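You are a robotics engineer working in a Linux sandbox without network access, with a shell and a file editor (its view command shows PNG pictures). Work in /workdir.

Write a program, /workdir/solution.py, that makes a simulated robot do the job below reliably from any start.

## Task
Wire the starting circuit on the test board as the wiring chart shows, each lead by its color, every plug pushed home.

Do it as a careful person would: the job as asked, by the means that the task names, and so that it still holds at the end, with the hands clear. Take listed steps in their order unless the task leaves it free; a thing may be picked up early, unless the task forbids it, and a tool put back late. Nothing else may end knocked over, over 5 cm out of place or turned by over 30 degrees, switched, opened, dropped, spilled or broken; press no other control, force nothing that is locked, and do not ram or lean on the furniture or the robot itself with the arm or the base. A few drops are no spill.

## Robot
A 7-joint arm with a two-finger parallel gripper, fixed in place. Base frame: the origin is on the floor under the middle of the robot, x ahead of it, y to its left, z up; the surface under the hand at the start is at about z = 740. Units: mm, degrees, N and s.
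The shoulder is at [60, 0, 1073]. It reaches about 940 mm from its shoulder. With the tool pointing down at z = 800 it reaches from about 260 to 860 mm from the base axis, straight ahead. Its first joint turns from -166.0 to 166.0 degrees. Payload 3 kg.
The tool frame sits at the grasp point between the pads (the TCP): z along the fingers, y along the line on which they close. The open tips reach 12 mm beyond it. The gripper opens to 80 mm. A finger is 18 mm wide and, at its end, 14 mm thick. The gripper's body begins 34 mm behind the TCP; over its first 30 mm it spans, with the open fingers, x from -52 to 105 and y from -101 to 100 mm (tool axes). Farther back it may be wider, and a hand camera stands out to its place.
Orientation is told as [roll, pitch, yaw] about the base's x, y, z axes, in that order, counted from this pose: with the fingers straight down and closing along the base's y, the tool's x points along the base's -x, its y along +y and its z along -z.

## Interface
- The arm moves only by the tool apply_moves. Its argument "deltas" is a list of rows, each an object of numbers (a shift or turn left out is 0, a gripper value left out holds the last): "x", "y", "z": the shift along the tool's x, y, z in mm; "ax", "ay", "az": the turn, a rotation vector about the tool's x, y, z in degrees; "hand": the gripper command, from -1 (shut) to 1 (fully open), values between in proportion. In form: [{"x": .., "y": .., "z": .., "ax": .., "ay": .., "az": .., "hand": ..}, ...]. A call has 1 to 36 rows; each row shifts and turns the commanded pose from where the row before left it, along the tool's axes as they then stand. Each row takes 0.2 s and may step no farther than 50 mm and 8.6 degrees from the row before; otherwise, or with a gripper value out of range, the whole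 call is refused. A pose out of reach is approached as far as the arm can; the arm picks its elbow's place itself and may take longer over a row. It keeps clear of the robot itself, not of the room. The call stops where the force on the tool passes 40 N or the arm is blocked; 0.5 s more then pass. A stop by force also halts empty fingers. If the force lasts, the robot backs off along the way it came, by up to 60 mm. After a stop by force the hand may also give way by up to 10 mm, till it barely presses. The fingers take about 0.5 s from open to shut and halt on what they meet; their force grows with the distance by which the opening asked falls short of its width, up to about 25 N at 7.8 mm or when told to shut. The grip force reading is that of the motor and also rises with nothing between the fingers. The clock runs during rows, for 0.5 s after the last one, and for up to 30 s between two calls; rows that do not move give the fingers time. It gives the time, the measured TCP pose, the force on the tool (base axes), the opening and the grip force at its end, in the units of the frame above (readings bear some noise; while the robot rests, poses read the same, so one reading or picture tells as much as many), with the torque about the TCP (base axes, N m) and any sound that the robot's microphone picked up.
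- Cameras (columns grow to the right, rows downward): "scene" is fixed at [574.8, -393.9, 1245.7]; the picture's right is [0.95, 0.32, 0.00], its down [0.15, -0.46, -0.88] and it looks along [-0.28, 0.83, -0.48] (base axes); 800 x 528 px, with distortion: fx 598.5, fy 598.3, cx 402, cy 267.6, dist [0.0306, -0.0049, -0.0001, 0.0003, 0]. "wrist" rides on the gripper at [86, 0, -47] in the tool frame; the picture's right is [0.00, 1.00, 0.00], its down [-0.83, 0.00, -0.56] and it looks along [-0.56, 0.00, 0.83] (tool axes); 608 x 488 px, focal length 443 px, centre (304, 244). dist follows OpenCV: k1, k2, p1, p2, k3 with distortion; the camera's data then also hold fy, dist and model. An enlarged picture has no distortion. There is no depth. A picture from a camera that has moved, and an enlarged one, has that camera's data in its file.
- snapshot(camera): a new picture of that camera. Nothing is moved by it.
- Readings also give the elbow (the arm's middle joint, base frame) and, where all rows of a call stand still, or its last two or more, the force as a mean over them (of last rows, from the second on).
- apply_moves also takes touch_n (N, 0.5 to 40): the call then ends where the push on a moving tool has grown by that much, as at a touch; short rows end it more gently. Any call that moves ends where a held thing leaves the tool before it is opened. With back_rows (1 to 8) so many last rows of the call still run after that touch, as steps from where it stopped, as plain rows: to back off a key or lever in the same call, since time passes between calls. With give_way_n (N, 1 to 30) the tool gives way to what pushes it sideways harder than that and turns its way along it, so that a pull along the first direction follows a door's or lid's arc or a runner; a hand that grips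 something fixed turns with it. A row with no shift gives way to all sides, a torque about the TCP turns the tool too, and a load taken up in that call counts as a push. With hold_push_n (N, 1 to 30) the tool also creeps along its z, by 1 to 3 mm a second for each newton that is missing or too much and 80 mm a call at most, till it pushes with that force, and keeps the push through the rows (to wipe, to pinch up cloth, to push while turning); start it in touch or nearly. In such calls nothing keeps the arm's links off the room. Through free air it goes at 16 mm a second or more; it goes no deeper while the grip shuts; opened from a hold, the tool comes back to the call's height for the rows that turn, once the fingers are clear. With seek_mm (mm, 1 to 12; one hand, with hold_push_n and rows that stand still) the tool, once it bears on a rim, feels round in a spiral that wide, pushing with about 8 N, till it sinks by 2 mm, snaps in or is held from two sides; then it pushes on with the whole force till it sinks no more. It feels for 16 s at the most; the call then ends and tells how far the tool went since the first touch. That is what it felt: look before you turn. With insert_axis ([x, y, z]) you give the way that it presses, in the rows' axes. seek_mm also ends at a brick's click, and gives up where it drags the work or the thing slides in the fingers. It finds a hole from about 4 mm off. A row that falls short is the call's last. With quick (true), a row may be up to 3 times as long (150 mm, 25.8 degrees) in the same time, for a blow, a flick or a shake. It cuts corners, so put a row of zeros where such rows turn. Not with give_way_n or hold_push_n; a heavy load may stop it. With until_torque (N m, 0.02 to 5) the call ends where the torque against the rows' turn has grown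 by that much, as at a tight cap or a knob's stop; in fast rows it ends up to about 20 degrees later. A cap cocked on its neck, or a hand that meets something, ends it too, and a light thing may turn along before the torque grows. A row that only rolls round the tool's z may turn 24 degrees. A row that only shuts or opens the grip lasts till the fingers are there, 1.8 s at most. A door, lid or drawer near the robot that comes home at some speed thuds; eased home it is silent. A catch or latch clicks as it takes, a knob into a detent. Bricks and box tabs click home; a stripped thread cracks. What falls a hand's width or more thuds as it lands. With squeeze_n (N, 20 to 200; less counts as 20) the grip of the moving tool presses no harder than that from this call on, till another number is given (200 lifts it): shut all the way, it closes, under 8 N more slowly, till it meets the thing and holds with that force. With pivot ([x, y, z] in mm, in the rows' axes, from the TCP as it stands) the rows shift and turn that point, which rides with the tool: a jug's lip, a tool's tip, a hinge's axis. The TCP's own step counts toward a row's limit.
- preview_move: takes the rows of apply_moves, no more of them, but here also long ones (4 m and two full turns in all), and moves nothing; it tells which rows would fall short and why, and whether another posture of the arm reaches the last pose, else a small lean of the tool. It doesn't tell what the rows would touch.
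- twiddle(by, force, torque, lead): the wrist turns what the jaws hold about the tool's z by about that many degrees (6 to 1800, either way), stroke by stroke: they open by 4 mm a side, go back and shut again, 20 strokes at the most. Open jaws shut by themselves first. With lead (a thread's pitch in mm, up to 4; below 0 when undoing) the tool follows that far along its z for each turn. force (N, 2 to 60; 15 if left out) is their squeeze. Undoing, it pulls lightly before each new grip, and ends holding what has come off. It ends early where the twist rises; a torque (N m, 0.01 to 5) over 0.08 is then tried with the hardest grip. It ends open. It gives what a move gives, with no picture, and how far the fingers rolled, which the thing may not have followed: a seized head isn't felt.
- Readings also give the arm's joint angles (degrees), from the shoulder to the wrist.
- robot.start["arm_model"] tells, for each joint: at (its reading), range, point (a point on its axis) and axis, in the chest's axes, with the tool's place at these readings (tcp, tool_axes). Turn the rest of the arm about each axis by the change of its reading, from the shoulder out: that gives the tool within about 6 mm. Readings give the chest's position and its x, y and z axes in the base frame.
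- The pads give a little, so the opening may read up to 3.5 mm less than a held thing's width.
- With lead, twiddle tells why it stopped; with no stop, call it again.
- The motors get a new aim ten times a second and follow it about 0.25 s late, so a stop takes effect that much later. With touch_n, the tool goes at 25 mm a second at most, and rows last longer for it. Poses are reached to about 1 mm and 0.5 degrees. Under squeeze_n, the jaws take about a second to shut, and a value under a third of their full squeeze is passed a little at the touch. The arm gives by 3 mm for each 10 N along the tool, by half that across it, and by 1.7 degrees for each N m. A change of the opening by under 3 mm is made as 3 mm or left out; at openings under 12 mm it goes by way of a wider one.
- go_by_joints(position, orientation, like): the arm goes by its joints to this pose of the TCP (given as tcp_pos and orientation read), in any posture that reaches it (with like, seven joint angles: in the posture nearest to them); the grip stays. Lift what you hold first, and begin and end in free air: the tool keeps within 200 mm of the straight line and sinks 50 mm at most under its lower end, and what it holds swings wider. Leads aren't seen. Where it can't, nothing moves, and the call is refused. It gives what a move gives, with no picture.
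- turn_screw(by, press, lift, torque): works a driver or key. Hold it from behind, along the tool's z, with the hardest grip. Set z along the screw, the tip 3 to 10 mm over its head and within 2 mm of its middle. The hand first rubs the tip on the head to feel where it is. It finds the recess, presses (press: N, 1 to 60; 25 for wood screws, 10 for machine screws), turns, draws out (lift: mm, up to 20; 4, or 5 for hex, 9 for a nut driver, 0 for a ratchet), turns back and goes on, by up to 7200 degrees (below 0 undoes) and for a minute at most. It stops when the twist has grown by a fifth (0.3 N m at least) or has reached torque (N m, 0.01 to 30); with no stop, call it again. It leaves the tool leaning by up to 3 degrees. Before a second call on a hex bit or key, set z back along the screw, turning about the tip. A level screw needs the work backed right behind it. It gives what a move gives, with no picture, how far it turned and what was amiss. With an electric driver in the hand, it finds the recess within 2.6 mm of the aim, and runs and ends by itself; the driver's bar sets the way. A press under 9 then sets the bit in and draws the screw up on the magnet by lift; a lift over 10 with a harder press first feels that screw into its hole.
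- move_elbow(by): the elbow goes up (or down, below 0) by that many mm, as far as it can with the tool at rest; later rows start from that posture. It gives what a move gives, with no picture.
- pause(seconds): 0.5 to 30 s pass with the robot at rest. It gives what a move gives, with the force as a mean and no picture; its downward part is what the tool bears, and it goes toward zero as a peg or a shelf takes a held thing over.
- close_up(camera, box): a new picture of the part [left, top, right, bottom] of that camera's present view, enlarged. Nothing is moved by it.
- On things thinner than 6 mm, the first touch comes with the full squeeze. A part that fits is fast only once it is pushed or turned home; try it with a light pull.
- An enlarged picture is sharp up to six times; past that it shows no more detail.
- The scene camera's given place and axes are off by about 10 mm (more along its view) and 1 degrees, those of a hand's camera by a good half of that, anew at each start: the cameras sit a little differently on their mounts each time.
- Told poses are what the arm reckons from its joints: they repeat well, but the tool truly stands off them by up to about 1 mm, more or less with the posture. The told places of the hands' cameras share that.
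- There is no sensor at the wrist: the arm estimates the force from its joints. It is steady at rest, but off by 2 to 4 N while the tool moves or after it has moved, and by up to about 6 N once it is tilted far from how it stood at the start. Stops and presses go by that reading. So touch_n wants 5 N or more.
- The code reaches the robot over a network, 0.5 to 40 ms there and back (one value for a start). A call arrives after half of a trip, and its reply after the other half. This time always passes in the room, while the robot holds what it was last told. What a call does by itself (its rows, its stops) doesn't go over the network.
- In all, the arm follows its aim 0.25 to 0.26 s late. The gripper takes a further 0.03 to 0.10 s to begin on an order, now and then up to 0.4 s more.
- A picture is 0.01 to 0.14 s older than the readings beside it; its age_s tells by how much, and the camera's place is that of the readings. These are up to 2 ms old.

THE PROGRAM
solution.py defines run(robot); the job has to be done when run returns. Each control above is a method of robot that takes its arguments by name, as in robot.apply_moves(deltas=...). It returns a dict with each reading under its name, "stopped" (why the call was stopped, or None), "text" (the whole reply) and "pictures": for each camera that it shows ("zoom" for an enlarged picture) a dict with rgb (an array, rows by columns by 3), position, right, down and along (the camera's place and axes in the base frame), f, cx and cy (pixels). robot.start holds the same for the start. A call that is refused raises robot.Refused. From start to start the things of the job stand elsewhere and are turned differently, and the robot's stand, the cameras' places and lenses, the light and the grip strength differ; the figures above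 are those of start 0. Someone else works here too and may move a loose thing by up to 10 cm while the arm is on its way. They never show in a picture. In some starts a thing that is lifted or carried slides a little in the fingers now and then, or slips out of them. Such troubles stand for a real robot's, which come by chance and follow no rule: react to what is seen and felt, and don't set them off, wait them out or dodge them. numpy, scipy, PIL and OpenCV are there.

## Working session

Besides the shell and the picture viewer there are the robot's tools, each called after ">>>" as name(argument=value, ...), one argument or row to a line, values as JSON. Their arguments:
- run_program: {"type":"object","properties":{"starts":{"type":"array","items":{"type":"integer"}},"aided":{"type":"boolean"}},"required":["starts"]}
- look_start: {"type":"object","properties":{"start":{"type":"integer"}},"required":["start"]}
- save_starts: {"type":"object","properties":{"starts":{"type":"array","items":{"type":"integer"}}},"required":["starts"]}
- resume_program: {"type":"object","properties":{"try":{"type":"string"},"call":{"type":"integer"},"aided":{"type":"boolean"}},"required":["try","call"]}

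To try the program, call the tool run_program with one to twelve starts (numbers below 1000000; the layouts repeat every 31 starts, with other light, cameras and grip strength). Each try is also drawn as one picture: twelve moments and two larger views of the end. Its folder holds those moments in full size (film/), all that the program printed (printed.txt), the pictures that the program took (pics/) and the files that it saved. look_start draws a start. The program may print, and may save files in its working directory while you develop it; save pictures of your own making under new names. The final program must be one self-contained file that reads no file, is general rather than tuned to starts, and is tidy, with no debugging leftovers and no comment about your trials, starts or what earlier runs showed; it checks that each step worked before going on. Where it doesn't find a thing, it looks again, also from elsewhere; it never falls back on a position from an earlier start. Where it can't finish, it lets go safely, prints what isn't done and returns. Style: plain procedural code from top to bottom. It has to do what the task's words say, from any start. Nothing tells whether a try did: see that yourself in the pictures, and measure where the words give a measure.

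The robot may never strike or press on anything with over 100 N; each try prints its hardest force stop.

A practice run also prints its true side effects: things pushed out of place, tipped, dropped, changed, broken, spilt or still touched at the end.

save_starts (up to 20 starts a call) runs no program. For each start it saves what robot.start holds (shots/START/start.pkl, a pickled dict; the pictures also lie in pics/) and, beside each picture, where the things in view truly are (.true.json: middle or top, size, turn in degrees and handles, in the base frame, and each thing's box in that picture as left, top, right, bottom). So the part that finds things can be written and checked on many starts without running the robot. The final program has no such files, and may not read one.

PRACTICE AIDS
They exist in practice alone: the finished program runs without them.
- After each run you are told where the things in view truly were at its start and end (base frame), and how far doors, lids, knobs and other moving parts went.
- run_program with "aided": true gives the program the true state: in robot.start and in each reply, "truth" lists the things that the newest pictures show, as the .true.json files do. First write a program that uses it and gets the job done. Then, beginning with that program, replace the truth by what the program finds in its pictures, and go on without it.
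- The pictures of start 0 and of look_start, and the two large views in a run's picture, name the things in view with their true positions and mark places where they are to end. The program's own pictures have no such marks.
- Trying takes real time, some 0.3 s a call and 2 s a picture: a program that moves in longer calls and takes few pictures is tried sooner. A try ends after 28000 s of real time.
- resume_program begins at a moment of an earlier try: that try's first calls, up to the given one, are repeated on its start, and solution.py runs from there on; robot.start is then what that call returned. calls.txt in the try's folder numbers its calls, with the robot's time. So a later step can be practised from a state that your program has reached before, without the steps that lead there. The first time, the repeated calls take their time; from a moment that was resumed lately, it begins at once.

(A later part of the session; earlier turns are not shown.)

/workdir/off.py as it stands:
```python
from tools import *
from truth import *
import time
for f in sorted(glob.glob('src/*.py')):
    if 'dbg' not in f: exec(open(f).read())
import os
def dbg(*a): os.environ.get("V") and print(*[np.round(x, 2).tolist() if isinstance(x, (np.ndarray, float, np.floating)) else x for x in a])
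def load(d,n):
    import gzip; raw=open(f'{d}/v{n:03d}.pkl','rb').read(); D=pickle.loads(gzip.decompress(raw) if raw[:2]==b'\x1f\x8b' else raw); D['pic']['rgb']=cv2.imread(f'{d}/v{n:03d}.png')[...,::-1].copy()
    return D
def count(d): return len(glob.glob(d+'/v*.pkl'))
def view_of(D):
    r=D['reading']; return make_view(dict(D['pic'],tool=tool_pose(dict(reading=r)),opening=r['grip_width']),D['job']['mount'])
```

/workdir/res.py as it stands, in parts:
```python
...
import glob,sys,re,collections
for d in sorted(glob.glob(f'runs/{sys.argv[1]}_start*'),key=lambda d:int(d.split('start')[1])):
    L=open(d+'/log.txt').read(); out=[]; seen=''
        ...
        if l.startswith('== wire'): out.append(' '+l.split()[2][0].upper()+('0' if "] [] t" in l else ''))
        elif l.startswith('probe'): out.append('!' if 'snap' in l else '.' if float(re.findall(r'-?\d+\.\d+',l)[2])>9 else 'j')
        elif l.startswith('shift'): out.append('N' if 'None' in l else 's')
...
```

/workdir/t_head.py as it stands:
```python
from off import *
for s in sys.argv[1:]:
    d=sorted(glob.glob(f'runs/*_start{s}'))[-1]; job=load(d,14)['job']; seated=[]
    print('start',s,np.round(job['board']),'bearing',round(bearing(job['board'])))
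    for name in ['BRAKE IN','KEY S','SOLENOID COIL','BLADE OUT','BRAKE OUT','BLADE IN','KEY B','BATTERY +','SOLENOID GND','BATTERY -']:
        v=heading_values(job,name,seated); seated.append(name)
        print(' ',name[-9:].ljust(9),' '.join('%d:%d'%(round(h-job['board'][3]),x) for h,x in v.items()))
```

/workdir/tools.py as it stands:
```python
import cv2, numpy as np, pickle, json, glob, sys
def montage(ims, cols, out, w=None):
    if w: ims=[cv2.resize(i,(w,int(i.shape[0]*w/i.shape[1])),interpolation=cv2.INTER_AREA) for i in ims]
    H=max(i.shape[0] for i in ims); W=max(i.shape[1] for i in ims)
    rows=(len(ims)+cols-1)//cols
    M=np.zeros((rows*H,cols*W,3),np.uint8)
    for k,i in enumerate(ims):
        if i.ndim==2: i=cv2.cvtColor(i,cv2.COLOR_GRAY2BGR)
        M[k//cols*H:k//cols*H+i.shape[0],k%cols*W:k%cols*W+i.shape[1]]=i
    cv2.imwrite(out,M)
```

```bash
cd /workdir && awk '/== wire white/{c++} c==2||c==3' runs/027_start19/log.txt | grep -v '   pl' | cut -c1-230 | sed -n 12,80p
```

```text
   mv t=157.1 n=1 [323.3, 51.2, 17.9] sw 135 tilt 42 F [-0.3, 0.8, 2.5] w 25.6 [-4, 42, 20, 113, -104, 41, -45]  
   mv t=158.0 n=1 [323.2, 51.1, 17.8] sw 135 tilt 42 F [-0.2, 0.7, 2.6] w 11.2 [-4, 42, 20, 113, -104, 41, -45]  
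plan KEY S 135.0 12.28
   mv t=177.2 n=23 [91.4, -45.2, 324.0] sw 135 tilt 0 F [-0.9, 1.7, 1.6] w 11.2 [-13, -25, 41, 139, 18, 61, -146]  
   mv t=181.8 n=19 [-98.5, -38.4, 232.6] sw 220 tilt 1 F [-1.3, 0.8, 1.6] w 11.2 [83, -12, -28, 147, -8, 44, -209]  
   mv t=182.6 n=0 [-98.4, -38.4, 232.7] sw 220 tilt 1 F [-1.2, 0.9, 1.5] w 11.2 [83, -12, -28, 147, -7, 44, -209]  
   mv t=185.3 n=11 [-97.5, -38.4, 147.2] sw 221 tilt -41 F [-2.7, 0.4, 1.4] w 11.2 [84, 20, -22, 122, -12, 76, -202]  
   pic 21
high 0.9599999785423279 [19.5, 0.5, -9.5, 4.0]
   mv t=188.5 n=8 [-97.3, -38.7, 102.9] sw 221 tilt -41 F [-3.2, 0.4, 2.4] w 11.2 [84, 26, -22, 122, -10, 70, -203]  
   pic 22
hold 0.9700000286102295 [19.22, 0.8, -9.5, 4.0] low 0.9700000286102295 [19.22, 0.8, -9.5, 4.0]
   scene 2 hover KEY S
   mv t=191.2 n=7 [-95.8, -39.3, 91.4] sw 199 tilt -40 F [-3.9, 1.0, 2.0] w 11.2 [80, 29, -23, 120, 3, 73, -194]  stopped in row 6: the force on the tool passed its limit at 40 N (the readings are from af
   mv t=192.2 n=2 [-96.0, -39.8, 101.0] sw 198 tilt -40 F [-3.9, 0.9, -0.6] w 11.2 [80, 28, -22, 119, 3, 75, -194]  
   mv t=199.9 n=36 [91.3, -44.7, 323.2] sw 136 tilt -0 F [-2.1, -0.2, 0.4] w 11.2 [55, -20, -23, 140, -9, 59, -125]  
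   mv t=204.8 n=21 [323.1, 53.1, 48.9] sw 135 tilt 42 F [0.0, -1.0, -0.3] w 11.2 [65, 55, -52, 122, -30, -2, -81]  
   mv t=205.7 n=2 [324.1, 50.1, 31.1] sw 135 tilt 42 F [0.1, 1.5, 1.9] w 11.2 [63, 57, -51, 121, -30, -3, -80]  
   mv t=207.1 n=4 [323.4, 51.8, 20.7] sw 135 tilt 42 F [1.1, -1.5, 2.4] w 11.2 [64, 59, -50, 120, -29, -3, -79]  
   mv t=208.0 n=1 [323.5, 51.7, 20.7] sw 135 tilt 42 F [1.3, -0.5, 2.6] w 24.4 [64, 59, -50, 120, -29, -3, -79]  
   mv t=209.3 n=4 [323.8, 51.0, 70.9] sw 135 tilt 42 F [-0.2, 1.0, 1.5] w 24.4 [66, 51, -53, 124, -30, 0, -84]  
   mv t=211.4 n=8 [323.9, 50.8, 246.3] sw 135 tilt 42 F [-0.4, -0.3, -1.0] w 24.4 [78, 25, -66, 127, -35, 18, -96]  
   mv t=212.6 n=0 [324.4, 50.8, 246.0] sw 135 tilt 42 F [1.2, 1.0, 1.6] w 24.4 [61, 16, -48, 125, -53, 24, -83]  
   mv t=216.3 n=16 [330.3, -40.9, 365.5] sw 40 tilt 30 F [-2.2, 2.9, 2.7] w 80.0 [55, 22, -51, 92, -3, 96, -43]  
   mv t=217.0 n=1 [330.3, -41.9, 365.7] sw 40 tilt 30 F [-2.2, 2.6, 1.4] w 80.0 [55, 22, -51, 92, -3, 97, -42]  
   pic 23
== wire white ['KEY S'] [0] t 218.0
   mv t=219.2 n=1 [330.4, -42.2, 365.5] sw 40 tilt 30 F [-3.3, 2.0, 0.7] w 80.0 [55, 22, -51, 93, -3, 96, -42]  
   mv t=220.2 n=0 [330.1, -41.9, 365.7] sw 40 tilt 30 F [-3.4, 1.6, 1.0] w 80.0 [49, 20, -43, 92, -6, 96, -39]  
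   mv t=224.5 n=19 [252.8, 77.3, 245.9] sw 145 tilt 49 F [2.9, 0.9, 2.3] w 26.0 [53, 11, -34, 128, -83, 22, -66]  
   mv t=226.2 n=5 [254.6, 78.5, 100.7] sw 145 tilt 49 F [1.6, 1.0, 1.9] w 26.0 [52, 33, -34, 120, -105, 17, -32]  
   pic 24
   mv t=228.2 n=2 [278.2, 29.2, 80.3] sw 149 tilt 49 F [1.4, 1.0, 0.9] w 26.0 [48, 32, -32, 123, -122, 18, -18]  
   pic 25
   close 0.57 [320.43, 50.28, 6.56] 27.04 rise 0.0
   mv t=230.4 n=2 [315.1, 48.2, 37.0] sw 151 tilt 49 F [0.4, 1.5, 2.1] w 26.0 [42, 42, -29, 113, -126, 16, -13]  
   mv t=231.5 n=3 [315.8, 47.1, 20.6] sw 151 tilt 49 F [0.3, 1.4, 3.2] w 26.0 [41, 44, -28, 112, -127, 16, -12]  
   mv t=232.2 n=1 [314.7, 47.8, 15.6] sw 151 tilt 49 F [1.1, 0.6, 2.3] w 26.0 [41, 45, -27, 112, -128, 17, -10]  
   mv t=233.1 n=1 [314.7, 47.8, 15.9] sw 151 tilt 49 F [1.6, 1.1, 2.3] w 11.4 [41, 45, -27, 112, -128, 17, -10]  
plan KEY S 135.0 12.28
   mv t=252.1 n=24 [90.0, -44.5, 323.0] sw 150 tilt 0 F [-0.4, 0.9, 1.0] w 11.4 [27, -19, 4, 140, 1, 58, -148]  
   mv t=256.2 n=17 [-98.4, -39.2, 231.4] sw 221 tilt 0 F [-2.4, -0.2, 1.5] w 11.4 [84, -12, -28, 147, -8, 44, -209]  
   mv t=257.0 n=0 [-98.2, -39.1, 231.4] sw 220 tilt 0 F [-1.5, -0.5, 1.5] w 11.4 [83, -12, -28, 147, -8, 44, -209]  
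   mv t=259.7 n=11 [-97.0, -38.3, 148.1] sw 221 tilt -41 F [-3.3, -0.5, 1.7] w 11.4 [85, 20, -22, 123, -12, 76, -202]  
   pic 26
high 0.9800000190734863 [20.22, 0.9, -9.5, 0.0]
   mv t=263.0 n=8 [-98.1, -38.4, 102.2] sw 220 tilt -41 F [-1.9, -0.1, 1.4] w 11.4 [83, 26, -21, 122, -10, 70, -202]  
   pic 27
hold 1.0 [20.5, 0.9, -9.5, 0.0] low 1.0 [20.5, 0.9, -9.5, 0.0]
   scene 3 hover KEY S
   mv t=265.8 n=7 [-97.1, -38.1, 90.6] sw 202 tilt -40 F [-4.1, -1.8, 1.5] w 11.4 [80, 29, -22, 120, 2, 72, -195]  stopped in row 6: the force on the tool passed its limit at 40 N (the readings are from af
   mv t=266.7 n=2 [-97.2, -37.7, 101.0] sw 202 tilt -40 F [-3.4, 0.1, -0.3] w 11.4 [80, 28, -22, 120, 1, 74, -195]  
   mv t=274.5 n=36 [148.0, -22.8, 304.9] sw 151 tilt 5 F [-1.6, 0.2, 1.6] w 11.4 [54, -14, -28, 138, -12, 51, -139]  
   mv t=278.8 n=19 [316.0, 46.6, 46.0] sw 151 tilt 49 F [1.7, -1.0, 1.3] w 11.4 [70, 64, -53, 129, -4, -24, -108]  
   mv t=279.7 n=2 [314.5, 47.7, 29.5] sw 151 tilt 49 F [2.7, -0.8, 1.2] w 11.4 [68, 66, -50, 128, 1, -25, -112]  
   mv t=281.5 n=4 [315.8, 41.9, 37.7] sw 151 tilt 49 F [0.7, 1.3, 0.9] w 11.4 [69, 64, -51, 129, 0, -26, -112]  stopped in row 3: the arm was blocked (forearm on something outside); the commanded pose i
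   mv t=282.4 n=1 [315.8, 41.9, 37.7] sw 151 tilt 49 F [0.8, 1.4, 1.0] w 24.4 [69, 64, -51, 129, 0, -26, -112]  
   mv t=283.8 n=4 [315.9, 41.7, 88.5] sw 151 tilt 49 F [3.0, 1.4, 3.1] w 24.4 [71, 57, -55, 133, -3, -23, -114]  
   mv t=285.7 n=7 [315.0, 40.8, 245.3] sw 152 tilt 49 F [3.1, 1.2, 0.4] w 24.4 [87, 35, -75, 138, -12, -8, -123]  
   mv t=288.0 n=0 [315.2, 41.4, 245.5] sw 151 tilt 49 F [0.6, 0.1, 1.1] w 24.4 [66, 16, -58, 127, -89, 10, -63]  
   mv t=292.4 n=19 [330.2, -40.9, 366.1] sw 40 tilt 30 F [-4.0, 0.4, 0.9] w 80.0 [58, 24, -55, 92, -1, 97, -44]  
   mv t=293.1 n=1 [330.3, -41.9, 364.7] sw 40 tilt 30 F [-2.6, 1.3, 1.4] w 80.0 [58, 24, -55, 92, -1, 96, -44]  
   pic 28
```

```bash
cd /workdir && awk '/== wire red/{c++} c==3' runs/027_start19/log.txt | grep -v '   pl' | cut -c1-230 | sed -n 12,50p; grep -n -B9 -A5 'pop' runs/027_start19/log.txt | grep -v -e '   pic' -e zoom | cut -c1-230
```

```text
   mv t=1541.2 n=1 [138.2, 148.8, 19.2] sw -72 tilt 22 F [-1.8, 0.2, 2.7] w 25.8 [47, 50, -24, 96, 49, 56, 39]  
   mv t=1542.1 n=1 [138.2, 148.8, 19.2] sw -72 tilt 22 F [-1.9, 0.1, 2.7] w 11.2 [47, 50, -24, 96, 49, 56, 39]  
aside (180, 22) ([240.0, 135.0, 6.0], 135)
   mv t=1547.3 n=19 [131.2, 79.5, 440.0] sw -73 tilt 0 F [-0.9, 0.0, 1.4] w 11.0 [70, 1, -41, 101, 1, 78, 75]  
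   mv t=1551.4 n=18 [438.2, -61.7, 440.9] sw 70 tilt -0 F [-0.6, 1.1, 2.4] w 11.0 [47, 14, -57, 92, 12, 80, -78]  
   mv t=1558.9 n=25 [240.3, 135.6, 100.7] sw 70 tilt 22 F [-1.9, -2.2, 2.1] w 11.0 [59, 49, -39, 93, 11, 56, -69]  
   mv t=1560.4 n=5 [239.3, 136.2, 33.4] sw 70 tilt 22 F [-1.3, -0.9, 1.9] w 11.0 [56, 56, -36, 91, 14, 52, -69]  
   mv t=1561.8 n=4 [240.3, 134.2, 21.8] sw 70 tilt 22 F [-2.3, -0.5, 2.4] w 11.0 [56, 58, -36, 91, 14, 51, -68]  
   mv t=1562.7 n=1 [240.3, 134.2, 21.7] sw 70 tilt 22 F [-2.3, -0.4, 2.4] w 24.0 [56, 58, -36, 91, 14, 51, -68]  
   mv t=1564.0 n=4 [239.5, 133.7, 71.6] sw 70 tilt 22 F [-1.3, -0.4, 0.0] w 24.0 [58, 52, -38, 93, 12, 54, -68]  
   mv t=1565.9 n=7 [240.3, 133.5, 246.1] sw 70 tilt 22 F [-1.4, 0.8, 1.8] w 24.0 [63, 37, -46, 91, 6, 70, -70]  
   mv t=1567.1 n=0 [240.3, 133.5, 246.3] sw 70 tilt 22 F [-1.7, 0.1, 1.8] w 24.0 [49, 32, -27, 91, -7, 70, -63]  
   mv t=1569.2 n=8 [330.3, -40.9, 366.0] sw 40 tilt 30 F [-3.4, -0.1, 2.5] w 80.0 [44, 19, -38, 92, -7, 97, -39]  
   mv t=1569.9 n=1 [330.5, -42.1, 364.8] sw 40 tilt 30 F [-3.0, -0.6, 0.9] w 80.0 [44, 18, -38, 93, -7, 96, -38]  
   pic 295
1076-pressed BLADE IN 1.4 11.4
1077-   mv t=1321.1 n=1 [-20.9, -44.8, 68.5] sw 94 tilt -0 F [-0.4, -0.1, 3.8] w 22.4 [60, 14, -13, 151, 11, 16, -97]  
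1078-   mv t=1324.4 n=14 [-20.9, -45.0, 198.2] sw 94 tilt -0 F [-0.1, 2.5, 1.6] w 22.4 [60, -9, -15, 151, -4, 38, -86]  
1079-from above SOLENOID GND 170.0 14.95
1080-   mv t=1325.6 n=2 [-25.9, -44.5, 238.0] sw 94 tilt -0 F [-4.2, 21.6, -23.6] w 20.0 [62, -14, -17, 149, -6, 44, -84]  
1081-   mv t=1327.1 n=5 [-15.1, 48.3, 240.4] sw 93 tilt -0 F [-23.3, 6.6, -23.7] w 24.2 [62, 2, -18, 131, 1, 48, -90]  
1082-   mv t=1327.9 n=0 [-15.0, 48.4, 240.7] sw 93 tilt -0 F [-23.1, 7.1, -23.8] w 24.2 [62, 1, -18, 131, 1, 47, -90]  
1083-   mv t=1328.7 n=5 [-20.4, 44.3, 241.5] sw 92 tilt -1 F [-12.1, 2.2, -14.3] w 23.6 [62, 1, -17, 132, 1, 47, -89]  stopped in row 2: the force on the tool passed its limit at 53 N (the readings are from af
1084-   mv t=1333.1 n=25 [16.6, 38.4, 230.2] sw 11 tilt 2 F [-13.0, 7.1, -11.6] w 31.2 [57, 2, -16, 132, 0, 48, -6]  stopped in row 11: the force on the tool passed its limit at 44 N (the readings are from a
1085:   mv t=1334.1 n=5 [9.1, 34.9, 251.6] sw 10 tilt 2 F [-2.3, 1.8, 2.9] w 34.0 [56, -1, -14, 132, -2, 51, -5] pop stopped in row 3: the force on the tool passed its limit at 61 N (the readings are from af
1086-   mv t=1338.3 n=4 [95.9, 45.2, 245.6] sw -84 tilt 0 F [-1.7, 0.5, 3.7] w 33.8 [35, 2, -3, 129, 0, 48, 87]  
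1087-   mv t=1339.2 n=2 [96.1, 44.7, 197.0] sw -84 tilt 0 F [-1.2, 0.2, 2.4] w 33.8 [35, 7, -2, 132, 1, 41, 87]  
1088-   mv t=1342.7 n=15 [97.2, 44.6, 84.2] sw -84 tilt -0 F [-0.4, -0.1, 8.1] w 33.8 [32, 22, 1, 132, -1, 27, 88]  
1089-   mv t=1343.4 n=1 [96.0, 45.7, 77.5] sw -84 tilt -0 F [-0.5, -0.7, 7.3] w 33.8 [32, 22, 1, 132, -1, 25, 89]  
1090-   mv t=1344.1 n=1 [95.8, 45.1, 76.1] sw -84 tilt 0 F [0.6, -0.3, 6.9] w 33.8 [31, 23, 1, 132, -1, 26, 88]  
```

```bash
cd /workdir && grep -n -A22 'plan KEY B 145' runs/027_start19/log.txt | grep -v '   pl' | cut -c1-230 | sed -n 1,16p;  sed -n 1030,1076p runs/027_start19/log.txt | grep -v -e '   pic' -e zoom | cut -c1-200; grep -n 'scene' runs/027_start19/log.txt | sed -n 14,26p | tr '\n' ' '
```

```text
1528:plan KEY B 145.0 -160.0
1529-   mv t=1591.9 n=20 [244.2, 29.9, 440.5] sw -100 tilt 0 F [-0.1, 0.0, 1.1] w 15.8 [105, 11, -94, 102, 12, 79, 93]  
1530-   mv t=1601.0 n=36 [-201.1, -57.6, 437.8] sw 80 tilt -0 F [-2.3, 0.0, 2.6] w 15.8 [128, 98, -138, 116, 74, 137, -133]  
1531-   mv t=1601.8 n=21 [-207.9, -58.4, 437.6] sw 83 tilt 0 F [0.0, -0.1, 1.7] w 15.8 [129, 99, -139, 115, 74, 137, -136]  
1532-aside (0, 49.0) ([-465.0, -120.0, 6.0], -150)
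1533-   mv t=1604.4 n=21 [-207.1, -58.4, 437.1] sw 83 tilt 0 F [-1.5, 0.0, 3.5] w 15.8 [129, 99, -138, 115, 74, 137, -136]  
1534-   mv t=1610.7 n=29 [-223.2, 20.0, 440.3] sw -104 tilt 0 F [-1.3, -0.2, 1.4] w 15.8 [129, 85, -127, 103, 75, 125, 61]  
1535-   mv t=1614.2 n=25 [-261.0, -2.4, 383.9] sw -104 tilt 8 F [-0.4, -1.9, 2.2] w 15.8 [129, 99, -130, 113, 91, 134, 60]  
1536-   mv t=1614.9 n=29 [-261.9, -2.6, 382.7] sw -105 tilt 8 F [0.6, -1.9, 2.2] w 15.8 [129, 99, -130, 113, 91, 134, 61]  
1537-   mv t=1615.8 n=1 [-261.7, -2.6, 382.7] sw -104 tilt 8 F [1.0, -1.0, 2.6] w 23.8 [129, 99, -130, 113, 91, 134, 60] thud 
1538-   mv t=1617.1 n=4 [-261.5, -2.0, 433.2] sw -104 tilt 8 F [-1.2, -0.9, 2.0] w 23.8 [128, 91, -132, 106, 86, 134, 61]  
1539-   mv t=1617.8 n=1 [-261.6, -2.1, 433.3] sw -104 tilt 8 F [-1.2, -0.9, 2.2] w 23.8 [128, 91, -132, 106, 86, 134, 61]  
1540-   mv t=1618.7 n=0 [-261.5, -2.0, 433.3] sw -104 tilt 8 F [-1.3, -1.0, 2.2] w 23.8 [128, 91, -132, 106, 86, 134, 61]  
1541-   mv t=1619.4 n=1 [-261.5, -2.0, 433.3] sw -104 tilt 8 F [-1.3, -1.0, 2.2] w 23.8 [128, 91, -132, 106, 86, 134, 61]  
1542-   mv t=1624.5 n=1 [-330.7, -41.9, 365.5] sw -30 tilt 30 F [-3.0, 0.2, 1.7] w 23.8 [76, 12, 0, 96, 15, 98, 29]  
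1543-   mv t=1625.8 n=1 [-329.2, -41.5, 365.7] sw -30 tilt 30 F [-2.9, -0.9, 2.1] w 79.6 [76, 12, 0, 97, 15, 98, 29]  
check 0.6 {'BRAKE IN': '0.75 0.7', 'KEY S': '0.78 0.9', 'SOLENOID COIL': '0.77 0.1', 'BLADE OUT': '0.82 0.1', 'BRAKE OUT': '0.85 0.7', 'BLADE IN': '0.87 1.2', 'KEY B': '0.80 -0.4', 'BATTERY +': '0.83 
from above BRAKE IN 290.0 15.15
   mv t=1251.8 n=1 [-23.8, 137.5, 245.3] sw 193 tilt -15 F [-1.9, 1.3, 0.3] w 80.0 [53, 23, -8, 98, 1, 74, -190]  
   mv t=1257.7 n=27 [91.0, -44.7, 246.4] sw 38 tilt -0 F [-0.6, 0.7, 0.9] w 24.0 [47, -12, -16, 146, -4, 46, -31]  
   mv t=1258.6 n=2 [91.7, -45.8, 189.9] sw 38 tilt 0 F [0.1, 0.7, 3.1] w 24.0 [47, -6, -16, 149, -2, 37, -33]  
   mv t=1262.1 n=15 [91.5, -43.3, 82.3] sw 38 tilt 0 F [-1.5, -1.0, 17.9] w 22.8 [45, 13, -12, 149, 7, 19, -39]  
   mv t=1263.3 n=2 [91.5, -42.3, 78.7] sw 38 tilt -0 F [-0.9, 0.2, 2.5] w 21.6 [44, 13, -11, 149, 9, 18, -41]  stopped in row 2: the force on the tool passed its limit at 40 N (the readings are from a
   mv t=1264.0 n=1 [91.6, -42.3, 80.0] sw 38 tilt -0 F [-2.7, -0.3, 3.0] w 21.4 [44, 13, -12, 149, 8, 18, -40]  
   mv t=1267.3 n=14 [91.3, -41.9, 210.0] sw 38 tilt -0 F [-2.4, -1.1, 0.9] w 20.6 [44, -8, -13, 148, -3, 40, -32]  
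from above KEY S 50.0 14.66
   mv t=1268.5 n=2 [91.4, -42.5, 246.0] sw 38 tilt -0 F [0.1, 0.6, 0.4] w 20.6 [43, -12, -13, 146, -4, 46, -31]  
   mv t=1272.8 n=19 [-91.4, -44.9, 246.7] sw 136 tilt -0 F [-0.6, -1.1, 1.8] w 23.6 [68, -14, -14, 147, -4, 46, -127]  
   mv t=1273.7 n=2 [-91.2, -44.3, 190.2] sw 136 tilt -0 F [-1.7, 0.4, 2.4] w 23.6 [68, -6, -14, 150, -3, 37, -128]  
   mv t=1277.2 n=15 [-90.8, -44.3, 76.7] sw 136 tilt -0 F [-1.0, -0.6, 4.4] w 23.6 [66, 12, -10, 150, 7, 18, -135]  
   mv t=1277.9 n=1 [-91.5, -44.8, 70.9] sw 136 tilt -0 F [-1.6, -0.6, 3.7] w 23.6 [69, 14, -12, 150, 10, 17, -137]  
   mv t=1278.6 n=1 [-90.5, -44.6, 70.0] sw 136 tilt 0 F [-1.5, -0.7, 2.7] w 23.6 [68, 14, -12, 150, 10, 16, -138]  
   mv t=1279.3 n=1 [-90.6, -45.6, 70.8] sw 136 tilt -0 F [-1.1, -1.5, 1.7] w 23.6 [69, 14, -12, 150, 9, 17, -137]  
   mv t=1280.3 n=1 [-90.6, -45.4, 70.9] sw 136 tilt -0 F [-0.6, -1.1, 1.7] w 11.4 [69, 14, -12, 150, 9, 17, -137]  
   mv t=1282.0 n=6 [-91.0, -45.1, 70.1] sw 136 tilt 0 F [-2.1, -3.1, 19.6] w 11.4 [68, 14, -12, 150, 10, 17, -137]  
   mv t=1283.1 n=3 [-90.9, -45.1, 70.1] sw 136 tilt 0 F [1.3, 2.0, 1.3] w 11.4 [68, 14, -12, 150, 9, 16, -137]  
pressed KEY S 0.8 11.4
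   mv t=1284.0 n=1 [-90.6, -46.0, 70.2] sw 136 tilt 0 F [0.9, 0.7, 2.6] w 22.4 [68, 14, -12, 150, 9, 16, -137]  
   mv t=1287.3 n=14 [-90.4, -45.6, 200.3] sw 136 tilt 0 F [-1.6, -1.1, 1.6] w 22.4 [68, -8, -14, 150, -3, 38, -128]  
from above BRAKE OUT 290.0 15.15
   mv t=1288.4 n=2 [-90.7, -45.8, 245.9] sw 136 tilt 0 F [-1.2, -0.3, 0.2] w 22.4 [67, -14, -13, 148, -4, 46, -127]  
   mv t=1292.7 n=19 [133.0, -44.8, 245.3] sw 42 tilt 0 F [0.0, 0.2, 2.9] w 22.4 [42, -10, -16, 144, -4, 46, -36]  
   mv t=1293.7 n=2 [133.0, -44.3, 190.3] sw 43 tilt 0 F [-0.5, -0.6, 0.4] w 22.4 [42, -3, -16, 146, -2, 37, -38]  
   mv t=1297.2 n=15 [132.7, -44.3, 76.3] sw 43 tilt 0 F [0.8, 1.6, 2.9] w 22.4 [42, 15, -15, 146, 11, 20, -48]  
   mv t=1297.9 n=1 [133.3, -46.0, 70.4] sw 43 tilt -0 F [-0.4, 0.6, 2.3] w 22.4 [41, 16, -14, 147, 13, 18, -49]  
   mv t=1298.6 n=1 [132.8, -44.9, 70.6] sw 43 tilt 0 F [-0.4, -0.4, 1.9] w 22.4 [42, 16, -14, 146, 12, 19, -48]  
   mv t=1299.5 n=1 [132.7, -45.0, 70.7] sw 43 tilt 0 F [-0.3, -1.0, 1.9] w 11.4 [42, 16, -14, 146, 11, 18, -48]  
   mv t=1301.2 n=6 [132.7, -44.5, 69.6] sw 43 tilt 0 F [-4.6, -3.2, 18.8] w 11.4 [42, 16, -14, 146, 12, 18, -48]  
   mv t=1302.3 n=3 [132.7, -44.5, 69.6] sw 43 tilt 0 F [-0.2, -0.8, 3.3] w 11.4 [42, 16, -14, 146, 12, 18, -48]  
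pressed BRAKE OUT 1.1 11.4
   mv t=1303.2 n=1 [132.7, -44.5, 69.7] sw 43 tilt 0 F [0.0, -0.7, 3.0] w 22.4 [42, 16, -14, 146, 12, 18, -48]  
   mv t=1306.5 n=14 [132.6, -44.4, 200.2] sw 42 tilt 0 F [-0.9, -0.8, 0.2] w 22.4 [43, -5, -18, 146, -3, 38, -37]  
from above BLADE IN 0.0 14.63
   mv t=1307.7 n=2 [132.7, -44.7, 245.3] sw 42 tilt 0 F [-1.5, 0.2, 0.9] w 22.4 [43, -10, -17, 144, -4, 46, -36]  
   mv t=1308.5 n=0 [132.6, -44.4, 245.7] sw 42 tilt 0 F [-1.3, 0.1, 1.1] w 22.4 [43, -10, -17, 144, -4, 46, -36]  
   mv t=1311.2 n=11 [-21.6, -44.5, 246.1] sw 95 tilt 0 F [1.8, -1.4, 3.2] w 22.4 [60, -15, -14, 148, -5, 46, -86]  
   mv t=1312.1 n=2 [-20.5, -44.8, 189.7] sw 95 tilt -0 F [-0.2, 0.1, 3.0] w 22.4 [60, -8, -15, 151, -3, 36, -88]  
   mv t=1315.6 n=15 [-21.4, -44.7, 78.5] sw 95 tilt -0 F [-0.6, 0.2, 3.7] w 22.4 [61, 12, -14, 151, 10, 18, -96]  
   mv t=1316.3 n=1 [-20.8, -44.8, 70.3] sw 94 tilt 0 F [0.2, -0.2, 3.8] w 22.4 [61, 13, -13, 151, 11, 16, -97]  
   mv t=1317.4 n=1 [-20.7, -44.8, 69.6] sw 94 tilt -0 F [-0.4, -0.9, 3.5] w 11.4 [61, 13, -13, 151, 11, 16, -97]  
   mv t=1319.1 n=6 [-20.9, -44.8, 68.2] sw 94 tilt -0 F [-3.7, -4.0, 20.5] w 11.4 [60, 14, -12, 151, 11, 16, -97]  
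   mv t=1320.2 n=3 [-20.9, -44.8, 68.3] sw 94 tilt -0 F [-0.4, -0.2, 3.5] w 11.4 [60, 14, -12, 151, 11, 16, -97]  
pressed BLADE IN 1.4 11.4
647:   scene 14 done 679:   scene 15 hover KEY B 725:   scene 16 hover BATTERY + 745:   scene 17 done 810:   scene 18 hover SOLENOID GND 856:   scene 19 hover BATTERY - 905:   scene 20 done 2864:   scene 21 end 
```

```bash
cd /workdir && grep -n -A6 'plan KEY B 145' runs/027_start19/log.txt | grep -v '   pl' | cut -c1-200 | sed -n 17,48p; python t_head.py 19 | grep 'KEY B'; grep -n -B3 -A3 'thud' runs/027_start6/log.txt | cut -c1-220;  grep -n -B8 'F \[.*stopped' runs/027_start6/log.txt | cut -c1-220 | head -30
```

```text
1627:plan KEY B 145.0 -160.0
1628-   mv t=1761.3 n=19 [-213.5, -195.9, 440.4] sw 103 tilt 0 F [0.1, 0.2, 1.7] w 11.4 [68, -41, 9, 140, 6, 82, -99]  
1629-   mv t=1765.2 n=17 [-473.2, -108.9, 441.5] sw 189 tilt 0 F [0.8, -0.5, 1.8] w 11.4 [86, 3, 11, 99, -1, 78, -183]  
1630-   mv t=1775.0 n=36 [-259.1, -63.0, 275.7] sw -19 tilt -6 F [0.0, 0.7, 2.1] w 11.4 [63, -12, 14, 142, 0, 44, 26]  
1631-   mv t=1780.3 n=34 [-141.4, -38.8, 184.6] sw -131 tilt -10 F [-1.6, 1.5, 2.0] w 11.4 [-27, -28, 91, 140, 28, 51, 118]  
1632-aside (0, 49.0) ([-255.0, -120.0, 6.0], 0)
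1633-   mv t=1786.8 n=25 [-149.1, -35.0, 438.4] sw -103 tilt -0 F [-2.0, -0.2, 0.6] w 11.4 [0, -33, 49, 122, 25, 82, 88]  
--
1661:plan KEY B 145.0 -160.0
1662-   mv t=1834.2 n=19 [-287.6, -123.5, 440.2] sw 68 tilt 0 F [0.0, -0.1, 1.6] w 11.4 [35, -30, 39, 125, 18, 80, -77]  
1663-   mv t=1838.9 n=21 [-473.0, -108.0, 440.9] sw 189 tilt 0 F [-0.2, -1.0, 0.2] w 11.4 [54, 4, 44, 99, -3, 78, -181]  
1664-   mv t=1839.7 n=0 [-472.6, -107.6, 440.7] sw 189 tilt 0 F [-0.5, -1.0, 0.1] w 11.4 [54, 4, 44, 99, -3, 78, -181]  
1665-   mv t=1849.4 n=36 [-260.0, -64.2, 275.4] sw -19 tilt -6 F [0.1, 0.7, 1.8] w 11.4 [26, -18, 50, 142, 16, 45, 15]  
1666-   mv t=1854.5 n=34 [-142.4, -39.5, 184.4] sw -131 tilt -10 F [0.1, 1.6, 3.1] w 11.4 [-27, -28, 91, 140, 29, 51, 118]  
1667-aside (0, 49.0) ([-255.0, -75.0, 6.0], 0)
--
1698:plan KEY B 145.0 -160.0
1699-   mv t=1910.7 n=19 [-283.1, -75.3, 439.8] sw 69 tilt 0 F [-0.5, -0.6, 1.7] w 11.4 [37, -20, 36, 120, 12, 77, -72]  
1700-   mv t=1915.6 n=22 [-472.8, -107.3, 440.0] sw 189 tilt 0 F [-0.3, 0.3, 1.2] w 11.4 [56, 4, 42, 99, -3, 78, -181]  
1701-   mv t=1916.4 n=0 [-472.5, -106.9, 440.0] sw 189 tilt 0 F [-0.3, 0.1, 1.2] w 11.4 [56, 4, 42, 99, -3, 78, -181]  
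1702-   mv t=1926.1 n=36 [-259.7, -62.7, 276.0] sw -19 tilt -7 F [-1.8, -0.1, 2.4] w 11.4 [28, -17, 48, 142, 14, 45, 16]  
1703-   mv t=1931.2 n=34 [-142.3, -38.5, 185.0] sw -131 tilt -10 F [-2.0, 0.0, 1.6] w 11.4 [-27, -28, 91, 140, 28, 51, 118]  
1704-aside (0, 49.0) ([-510.0, -120.0, 6.0], -150)
--
1736:plan KEY B 145.0 -160.0
1737-   mv t=1984.0 n=19 [-490.6, -103.7, 439.7] sw -101 tilt 0 F [-0.4, -1.7, 0.0] w 11.4 [104, 6, -7, 95, 1, 79, 106]  
1738-   mv t=1991.7 n=36 [-476.5, -106.9, 439.6] sw 131 tilt 0 F [0.0, 0.3, 1.3] w 11.4 [99, 4, -2, 98, 0, 78, -125]  
1739-   mv t=1994.0 n=9 [-472.5, -107.3, 439.8] sw 189 tilt 0 F [-1.3, 0.8, 1.2] w 11.4 [95, 3, 1, 99, 0, 78, -183]  
1740-   mv t=2003.9 n=36 [-259.8, -63.7, 275.5] sw -19 tilt -6 F [-0.5, 0.8, 2.0] w 11.4 [76, -12, 1, 142, -4, 44, 29]  
1741-   mv t=2009.5 n=34 [-142.0, -39.4, 185.3] sw -131 tilt -10 F [-1.3, 0.1, 3.2] w 11.4 [-27, -28, 91, 140, 28, 51, 118]  
1742-aside (0, 49.0) ([-225.0, -150.0, 6.0], -30)
--
  KEY B     25:1 105:4 110:12 115:12 120:12 125:12 130:12 135:12 140:12 145:11 150:7 155:4 160:1 165:-1 170:-3
563-   mv t=755.4 n=1 [130.3, -152.1, 19.7] sw -5 tilt 22 F [6.9, -3.5, 6.8] w 26.6 [-11, 13, -8, 163, 7, 26, -4]  
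564-   mv t=756.1 n=1 [130.6, -149.6, 21.5] sw -5 tilt 21 F [3.6, -0.1, 5.0] w 12.6 [-11, 13, -8, 163, 6, 26, -4]  stopped in row 1: the force on the tool passed its limit at 40 N (the readings are from af
565-aside (0, 22) ([225.0, -120.0, 6.0], -180)
566:   mv t=761.4 n=19 [136.8, -134.5, 439.5] sw -5 tilt 0 F [-0.9, -1.3, 0.0] w 11.8 [-13, -51, -5, 146, -4, 86, 6] thud 
567-   mv t=765.3 n=17 [505.4, -120.3, 438.1] sw -61 tilt 0 F [-1.4, -1.1, -0.3] w 11.8 [-40, -4, -19, 107, -1, 77, 57]  
568-   mv t=772.9 n=25 [226.2, -119.1, 98.2] sw -62 tilt 22 F [-1.0, -0.3, 0.4] w 11.8 [-25, 1, -13, 157, 28, 39, 27]  
569-   mv t=774.5 n=5 [225.2, -119.2, 33.3] sw -61 tilt 22 F [-1.0, -2.2, 1.0] w 11.8 [-26, 15, -10, 154, 42, 32, 15]  
556-   pic 61
557-   plug black 0.9800000190734863 [130.65, -151.34, 6.0] -109.6
558-   close 0.56 [130.22, -151.83, 5.44] -111.1 rise 0.16
559-   mv t=751.8 n=2 [131.1, -149.8, 42.9] sw -5 tilt 21 F [3.7, -1.6, 1.1] w 26.5 [-10, 8, -9, 164, 4, 30, -2]  
560-   mv t=753.1 n=4 [130.3, -151.0, 24.9] sw -5 tilt 22 F [4.9, -0.9, 4.5] w 26.5 [-10, 12, -8, 163, 6, 27, -3]  
561-   mv t=753.9 n=1 [131.3, -150.9, 20.2] sw -5 tilt 22 F [6.4, -2.1, 4.9] w 26.6 [-10, 13, -8, 163, 6, 26, -3]  
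562-   mv t=754.6 n=1 [129.7, -151.5, 19.9] sw -5 tilt 22 F [6.2, -3.4, 5.1] w 26.6 [-11, 13, -8, 163, 7, 26, -4]  
563-   mv t=755.4 n=1 [130.3, -152.1, 19.7] sw -5 tilt 22 F [6.9, -3.5, 6.8] w 26.6 [-11, 13, -8, 163, 7, 26, -4]  
564:   mv t=756.1 n=1 [130.6, -149.6, 21.5] sw -5 tilt 21 F [3.6, -0.1, 5.0] w 12.6 [-11, 13, -8, 163, 6, 26, -4]  stopped in row 1: the force on the tool passed its limit at 40 N (the readings are from af
```

```bash
cd /workdir && grep -v '   mv' runs/027_start6/log.txt | awk '/== wire black/{c++} c>=1&&c<=3' | grep -v '   plug' | cut -c1-150 | head -30; python - <<'E'
from tools import *
fs=[f'runs/027_start6/v{n:03d}.png' for n in (59,60,61,62,64,66)]
montage([cv2.imread(f) for f in fs],3,'tmp/m1.png',w=608)
E
```

```text
== wire black ['SOLENOID GND', 'BATTERY -'] [0, 0] t 741.8
   pic 60
   pic 61
   close 0.56 [130.22, -151.83, 5.44] -111.1 rise 0.16
aside (0, 22) ([225.0, -120.0, 6.0], -180)
   pic 62
== wire black ['SOLENOID GND', 'BATTERY -'] [116, 137] t 785.2
   pic 63
   pic 64
cable 0.91 [355.57, -135.93, 741.61, 155.44, 0.0] (0, 0)
   pic 65
   pic 66
cable 0.86 [353.32, -158.72, 739.93, 150.19, 0.0] (-18, 22)
   pic 67
   pic 68
cable 0.93 [367.43, -166.97, 741.33, 145.69, 0.0] (18, 0)
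aside (0, 0) ([225.0, -75.0, 6.0], -180)
   pic 69
== wire black ['SOLENOID GND', 'BATTERY -'] [0, 0] t 856.8
   pic 70
   pic 71
   close 0.56 [509.52, -77.11, 3.38] 11.71 rise 4.38
plan SOLENOID GND 55.0 -25.0
   pic 72
high 0.9900000095367432 [19.46, -0.5, -9.5, 2.0]
   pic 73
hold 1.0 [19.58, -0.7, -9.5, 2.0] low 1.0 [19.58, -0.7, -9.5, 2.0]
   scene 13 hover SOLENOID GND
   step -1.51 3.55 4.32
   step -1.26 7.05 9.05
```

View /workdir/tmp/m1.png

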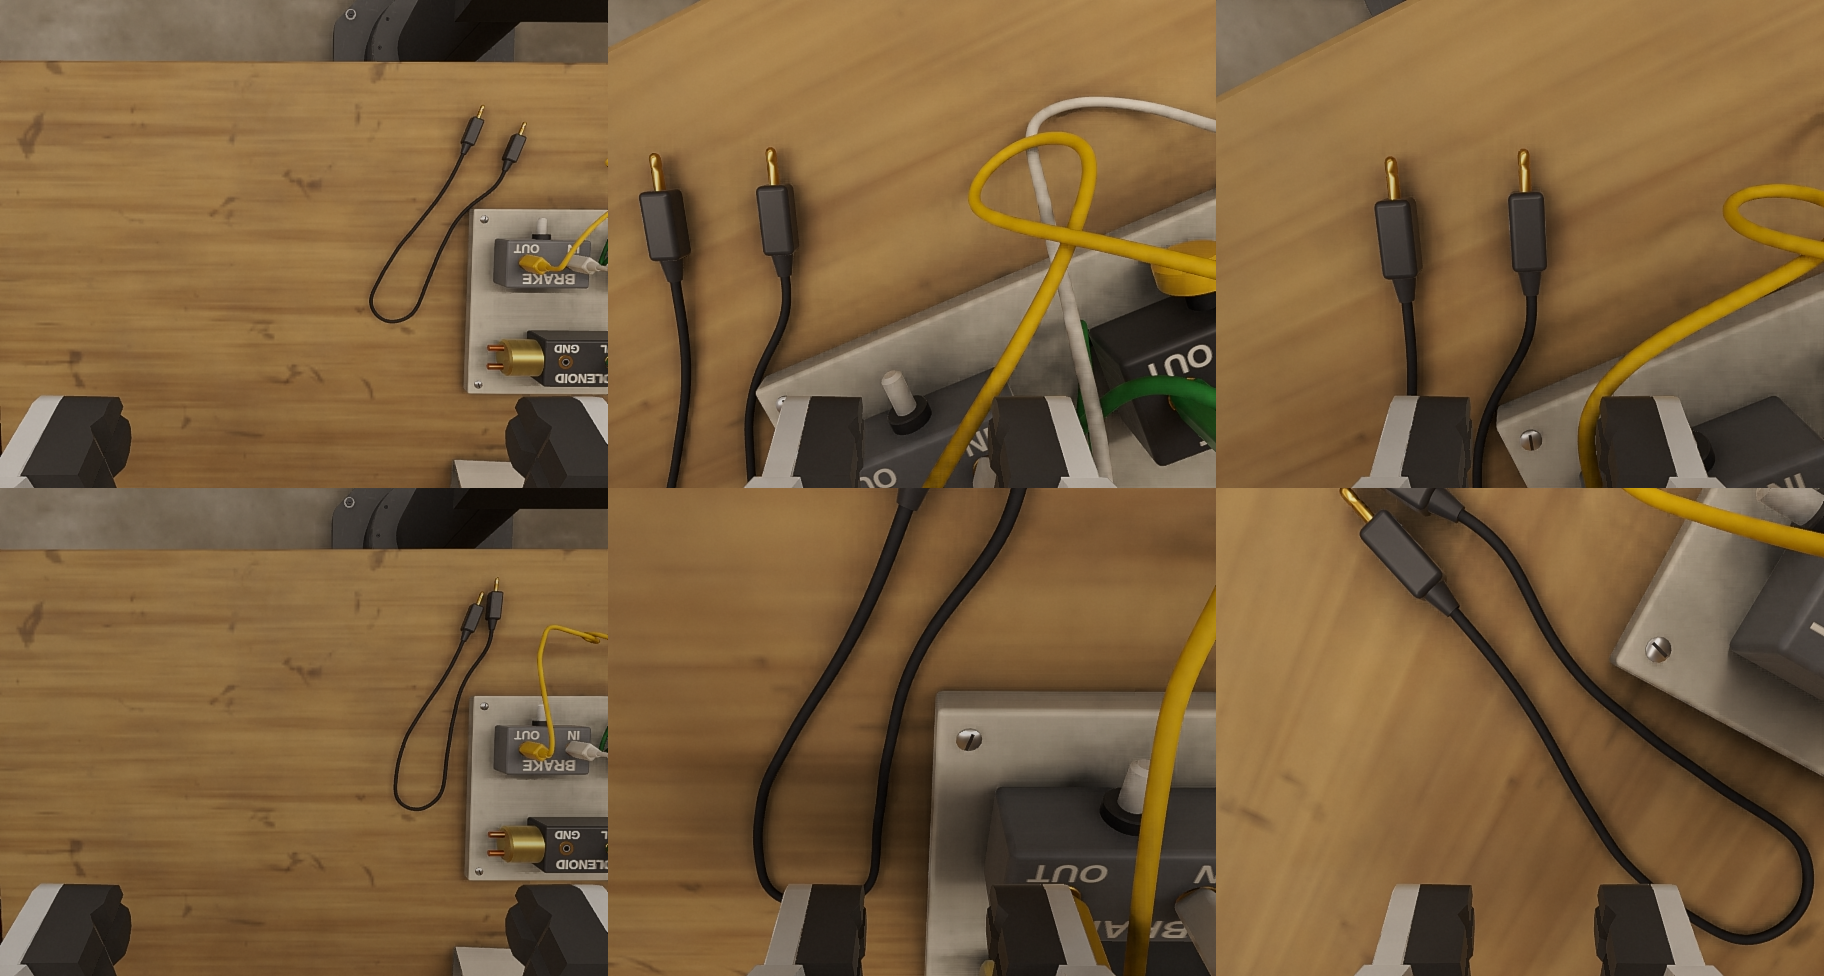

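```bash
cd /workdir && cat > jams.py <<'E'
# jams.py RUN : hover pictures before each jam
from tools import *
import re
ims=[]
for d in sorted(glob.glob(f'runs/{sys.argv[1]}_start*')):
    pic=0;steps=[]
    for l in open(d+'/log.txt'):
        if l.startswith('   pic'): pic=int(l.split()[1]);steps=[]
        if l.startswith('plan'): plan=l.strip()
        if l.startswith('hold'): hold=l.split('low')[0].split(' ',2)[2]
        if l.startswith('   scene') and 'hover' in l: sc=int(l.split()[1])
        if l.startswith('   step'): steps.append('%s/%s'%tuple(l.split()[1:3]))
        if l.startswith('probe') and 'snap' not in l and float(re.findall(r'-?\d+\.\d+',l)[2])<=9:
            print(d[5:],plan,hold,pic,' '.join(steps[-8:]))
            a=cv2.imread(d+'/s%03d.jpg'%sc); b=cv2.imread(d+'/v%03d.png'%pic)
            im=np.hstack([cv2.resize(a,(600,400)),cv2.resize(b,(400,400))]); cv2.putText(im,d[5:],(8,390),0,.8,(0,255,255),2); ims.append(im)
montage(ims[:12],2,'tmp/m1.png',w=1000)
E
python jams.py 027
```

```text
027_start19 plan SOLENOID COIL 80.0 5.0 [20.18, 0.2, -9.5, 8.0]  43 -6.0/3.86 -1.17/7.86 0.41/10.26 1.82/10.76 1.55/10.66 2.46/11.16 1.05/10.86 1.46/11.06
027_start20 plan BLADE OUT 100.0 12.89 [17.5, 0.9, -9.5, 2.0]  40 -3.59/6.44 -3.5/7.64 -1.93/9.64 -0.09/11.14 -0.45/11.94 0.07/12.34 -0.45/12.34 0.21/12.54
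027_start20 plan SOLENOID GND 80.0 -10.0 [19.4, -0.6, -9.5, 0.0]  76 -2.67/7.44 -2.67/9.04 -1.17/10.34 -0.26/10.34 -0.48/10.24 0.18/10.54 -0.84/10.54 -0.56/10.84
027_start21 plan SOLENOID GND 75.0 -10.0 [20.22, 0.5, -9.5, 0.0]  71 0.51/7.44 0.56/7.84 0.61/8.14 1.11/8.64 0.66/8.54 1.61/8.94 0.89/8.74 1.25/8.94
027_start21 plan SOLENOID GND 75.0 -10.0 [20.6, -0.0, -9.5, 0.0]  76 -0.91/3.32 -0.08/4.32 0.68/5.12 3.8/7.82 3.27/7.82 6.03/10.42 4.87/10.32 5.09/10.42
027_start6 plan BATTERY - 105.0 15.31 [20.06, -0.1, -9.5, 0.0]  78 0.88/7.63 0.98/9.13 1.0/9.73 1.6/9.93 1.31/9.73 1.92/10.13 1.09/10.03 1.38/10.23
```

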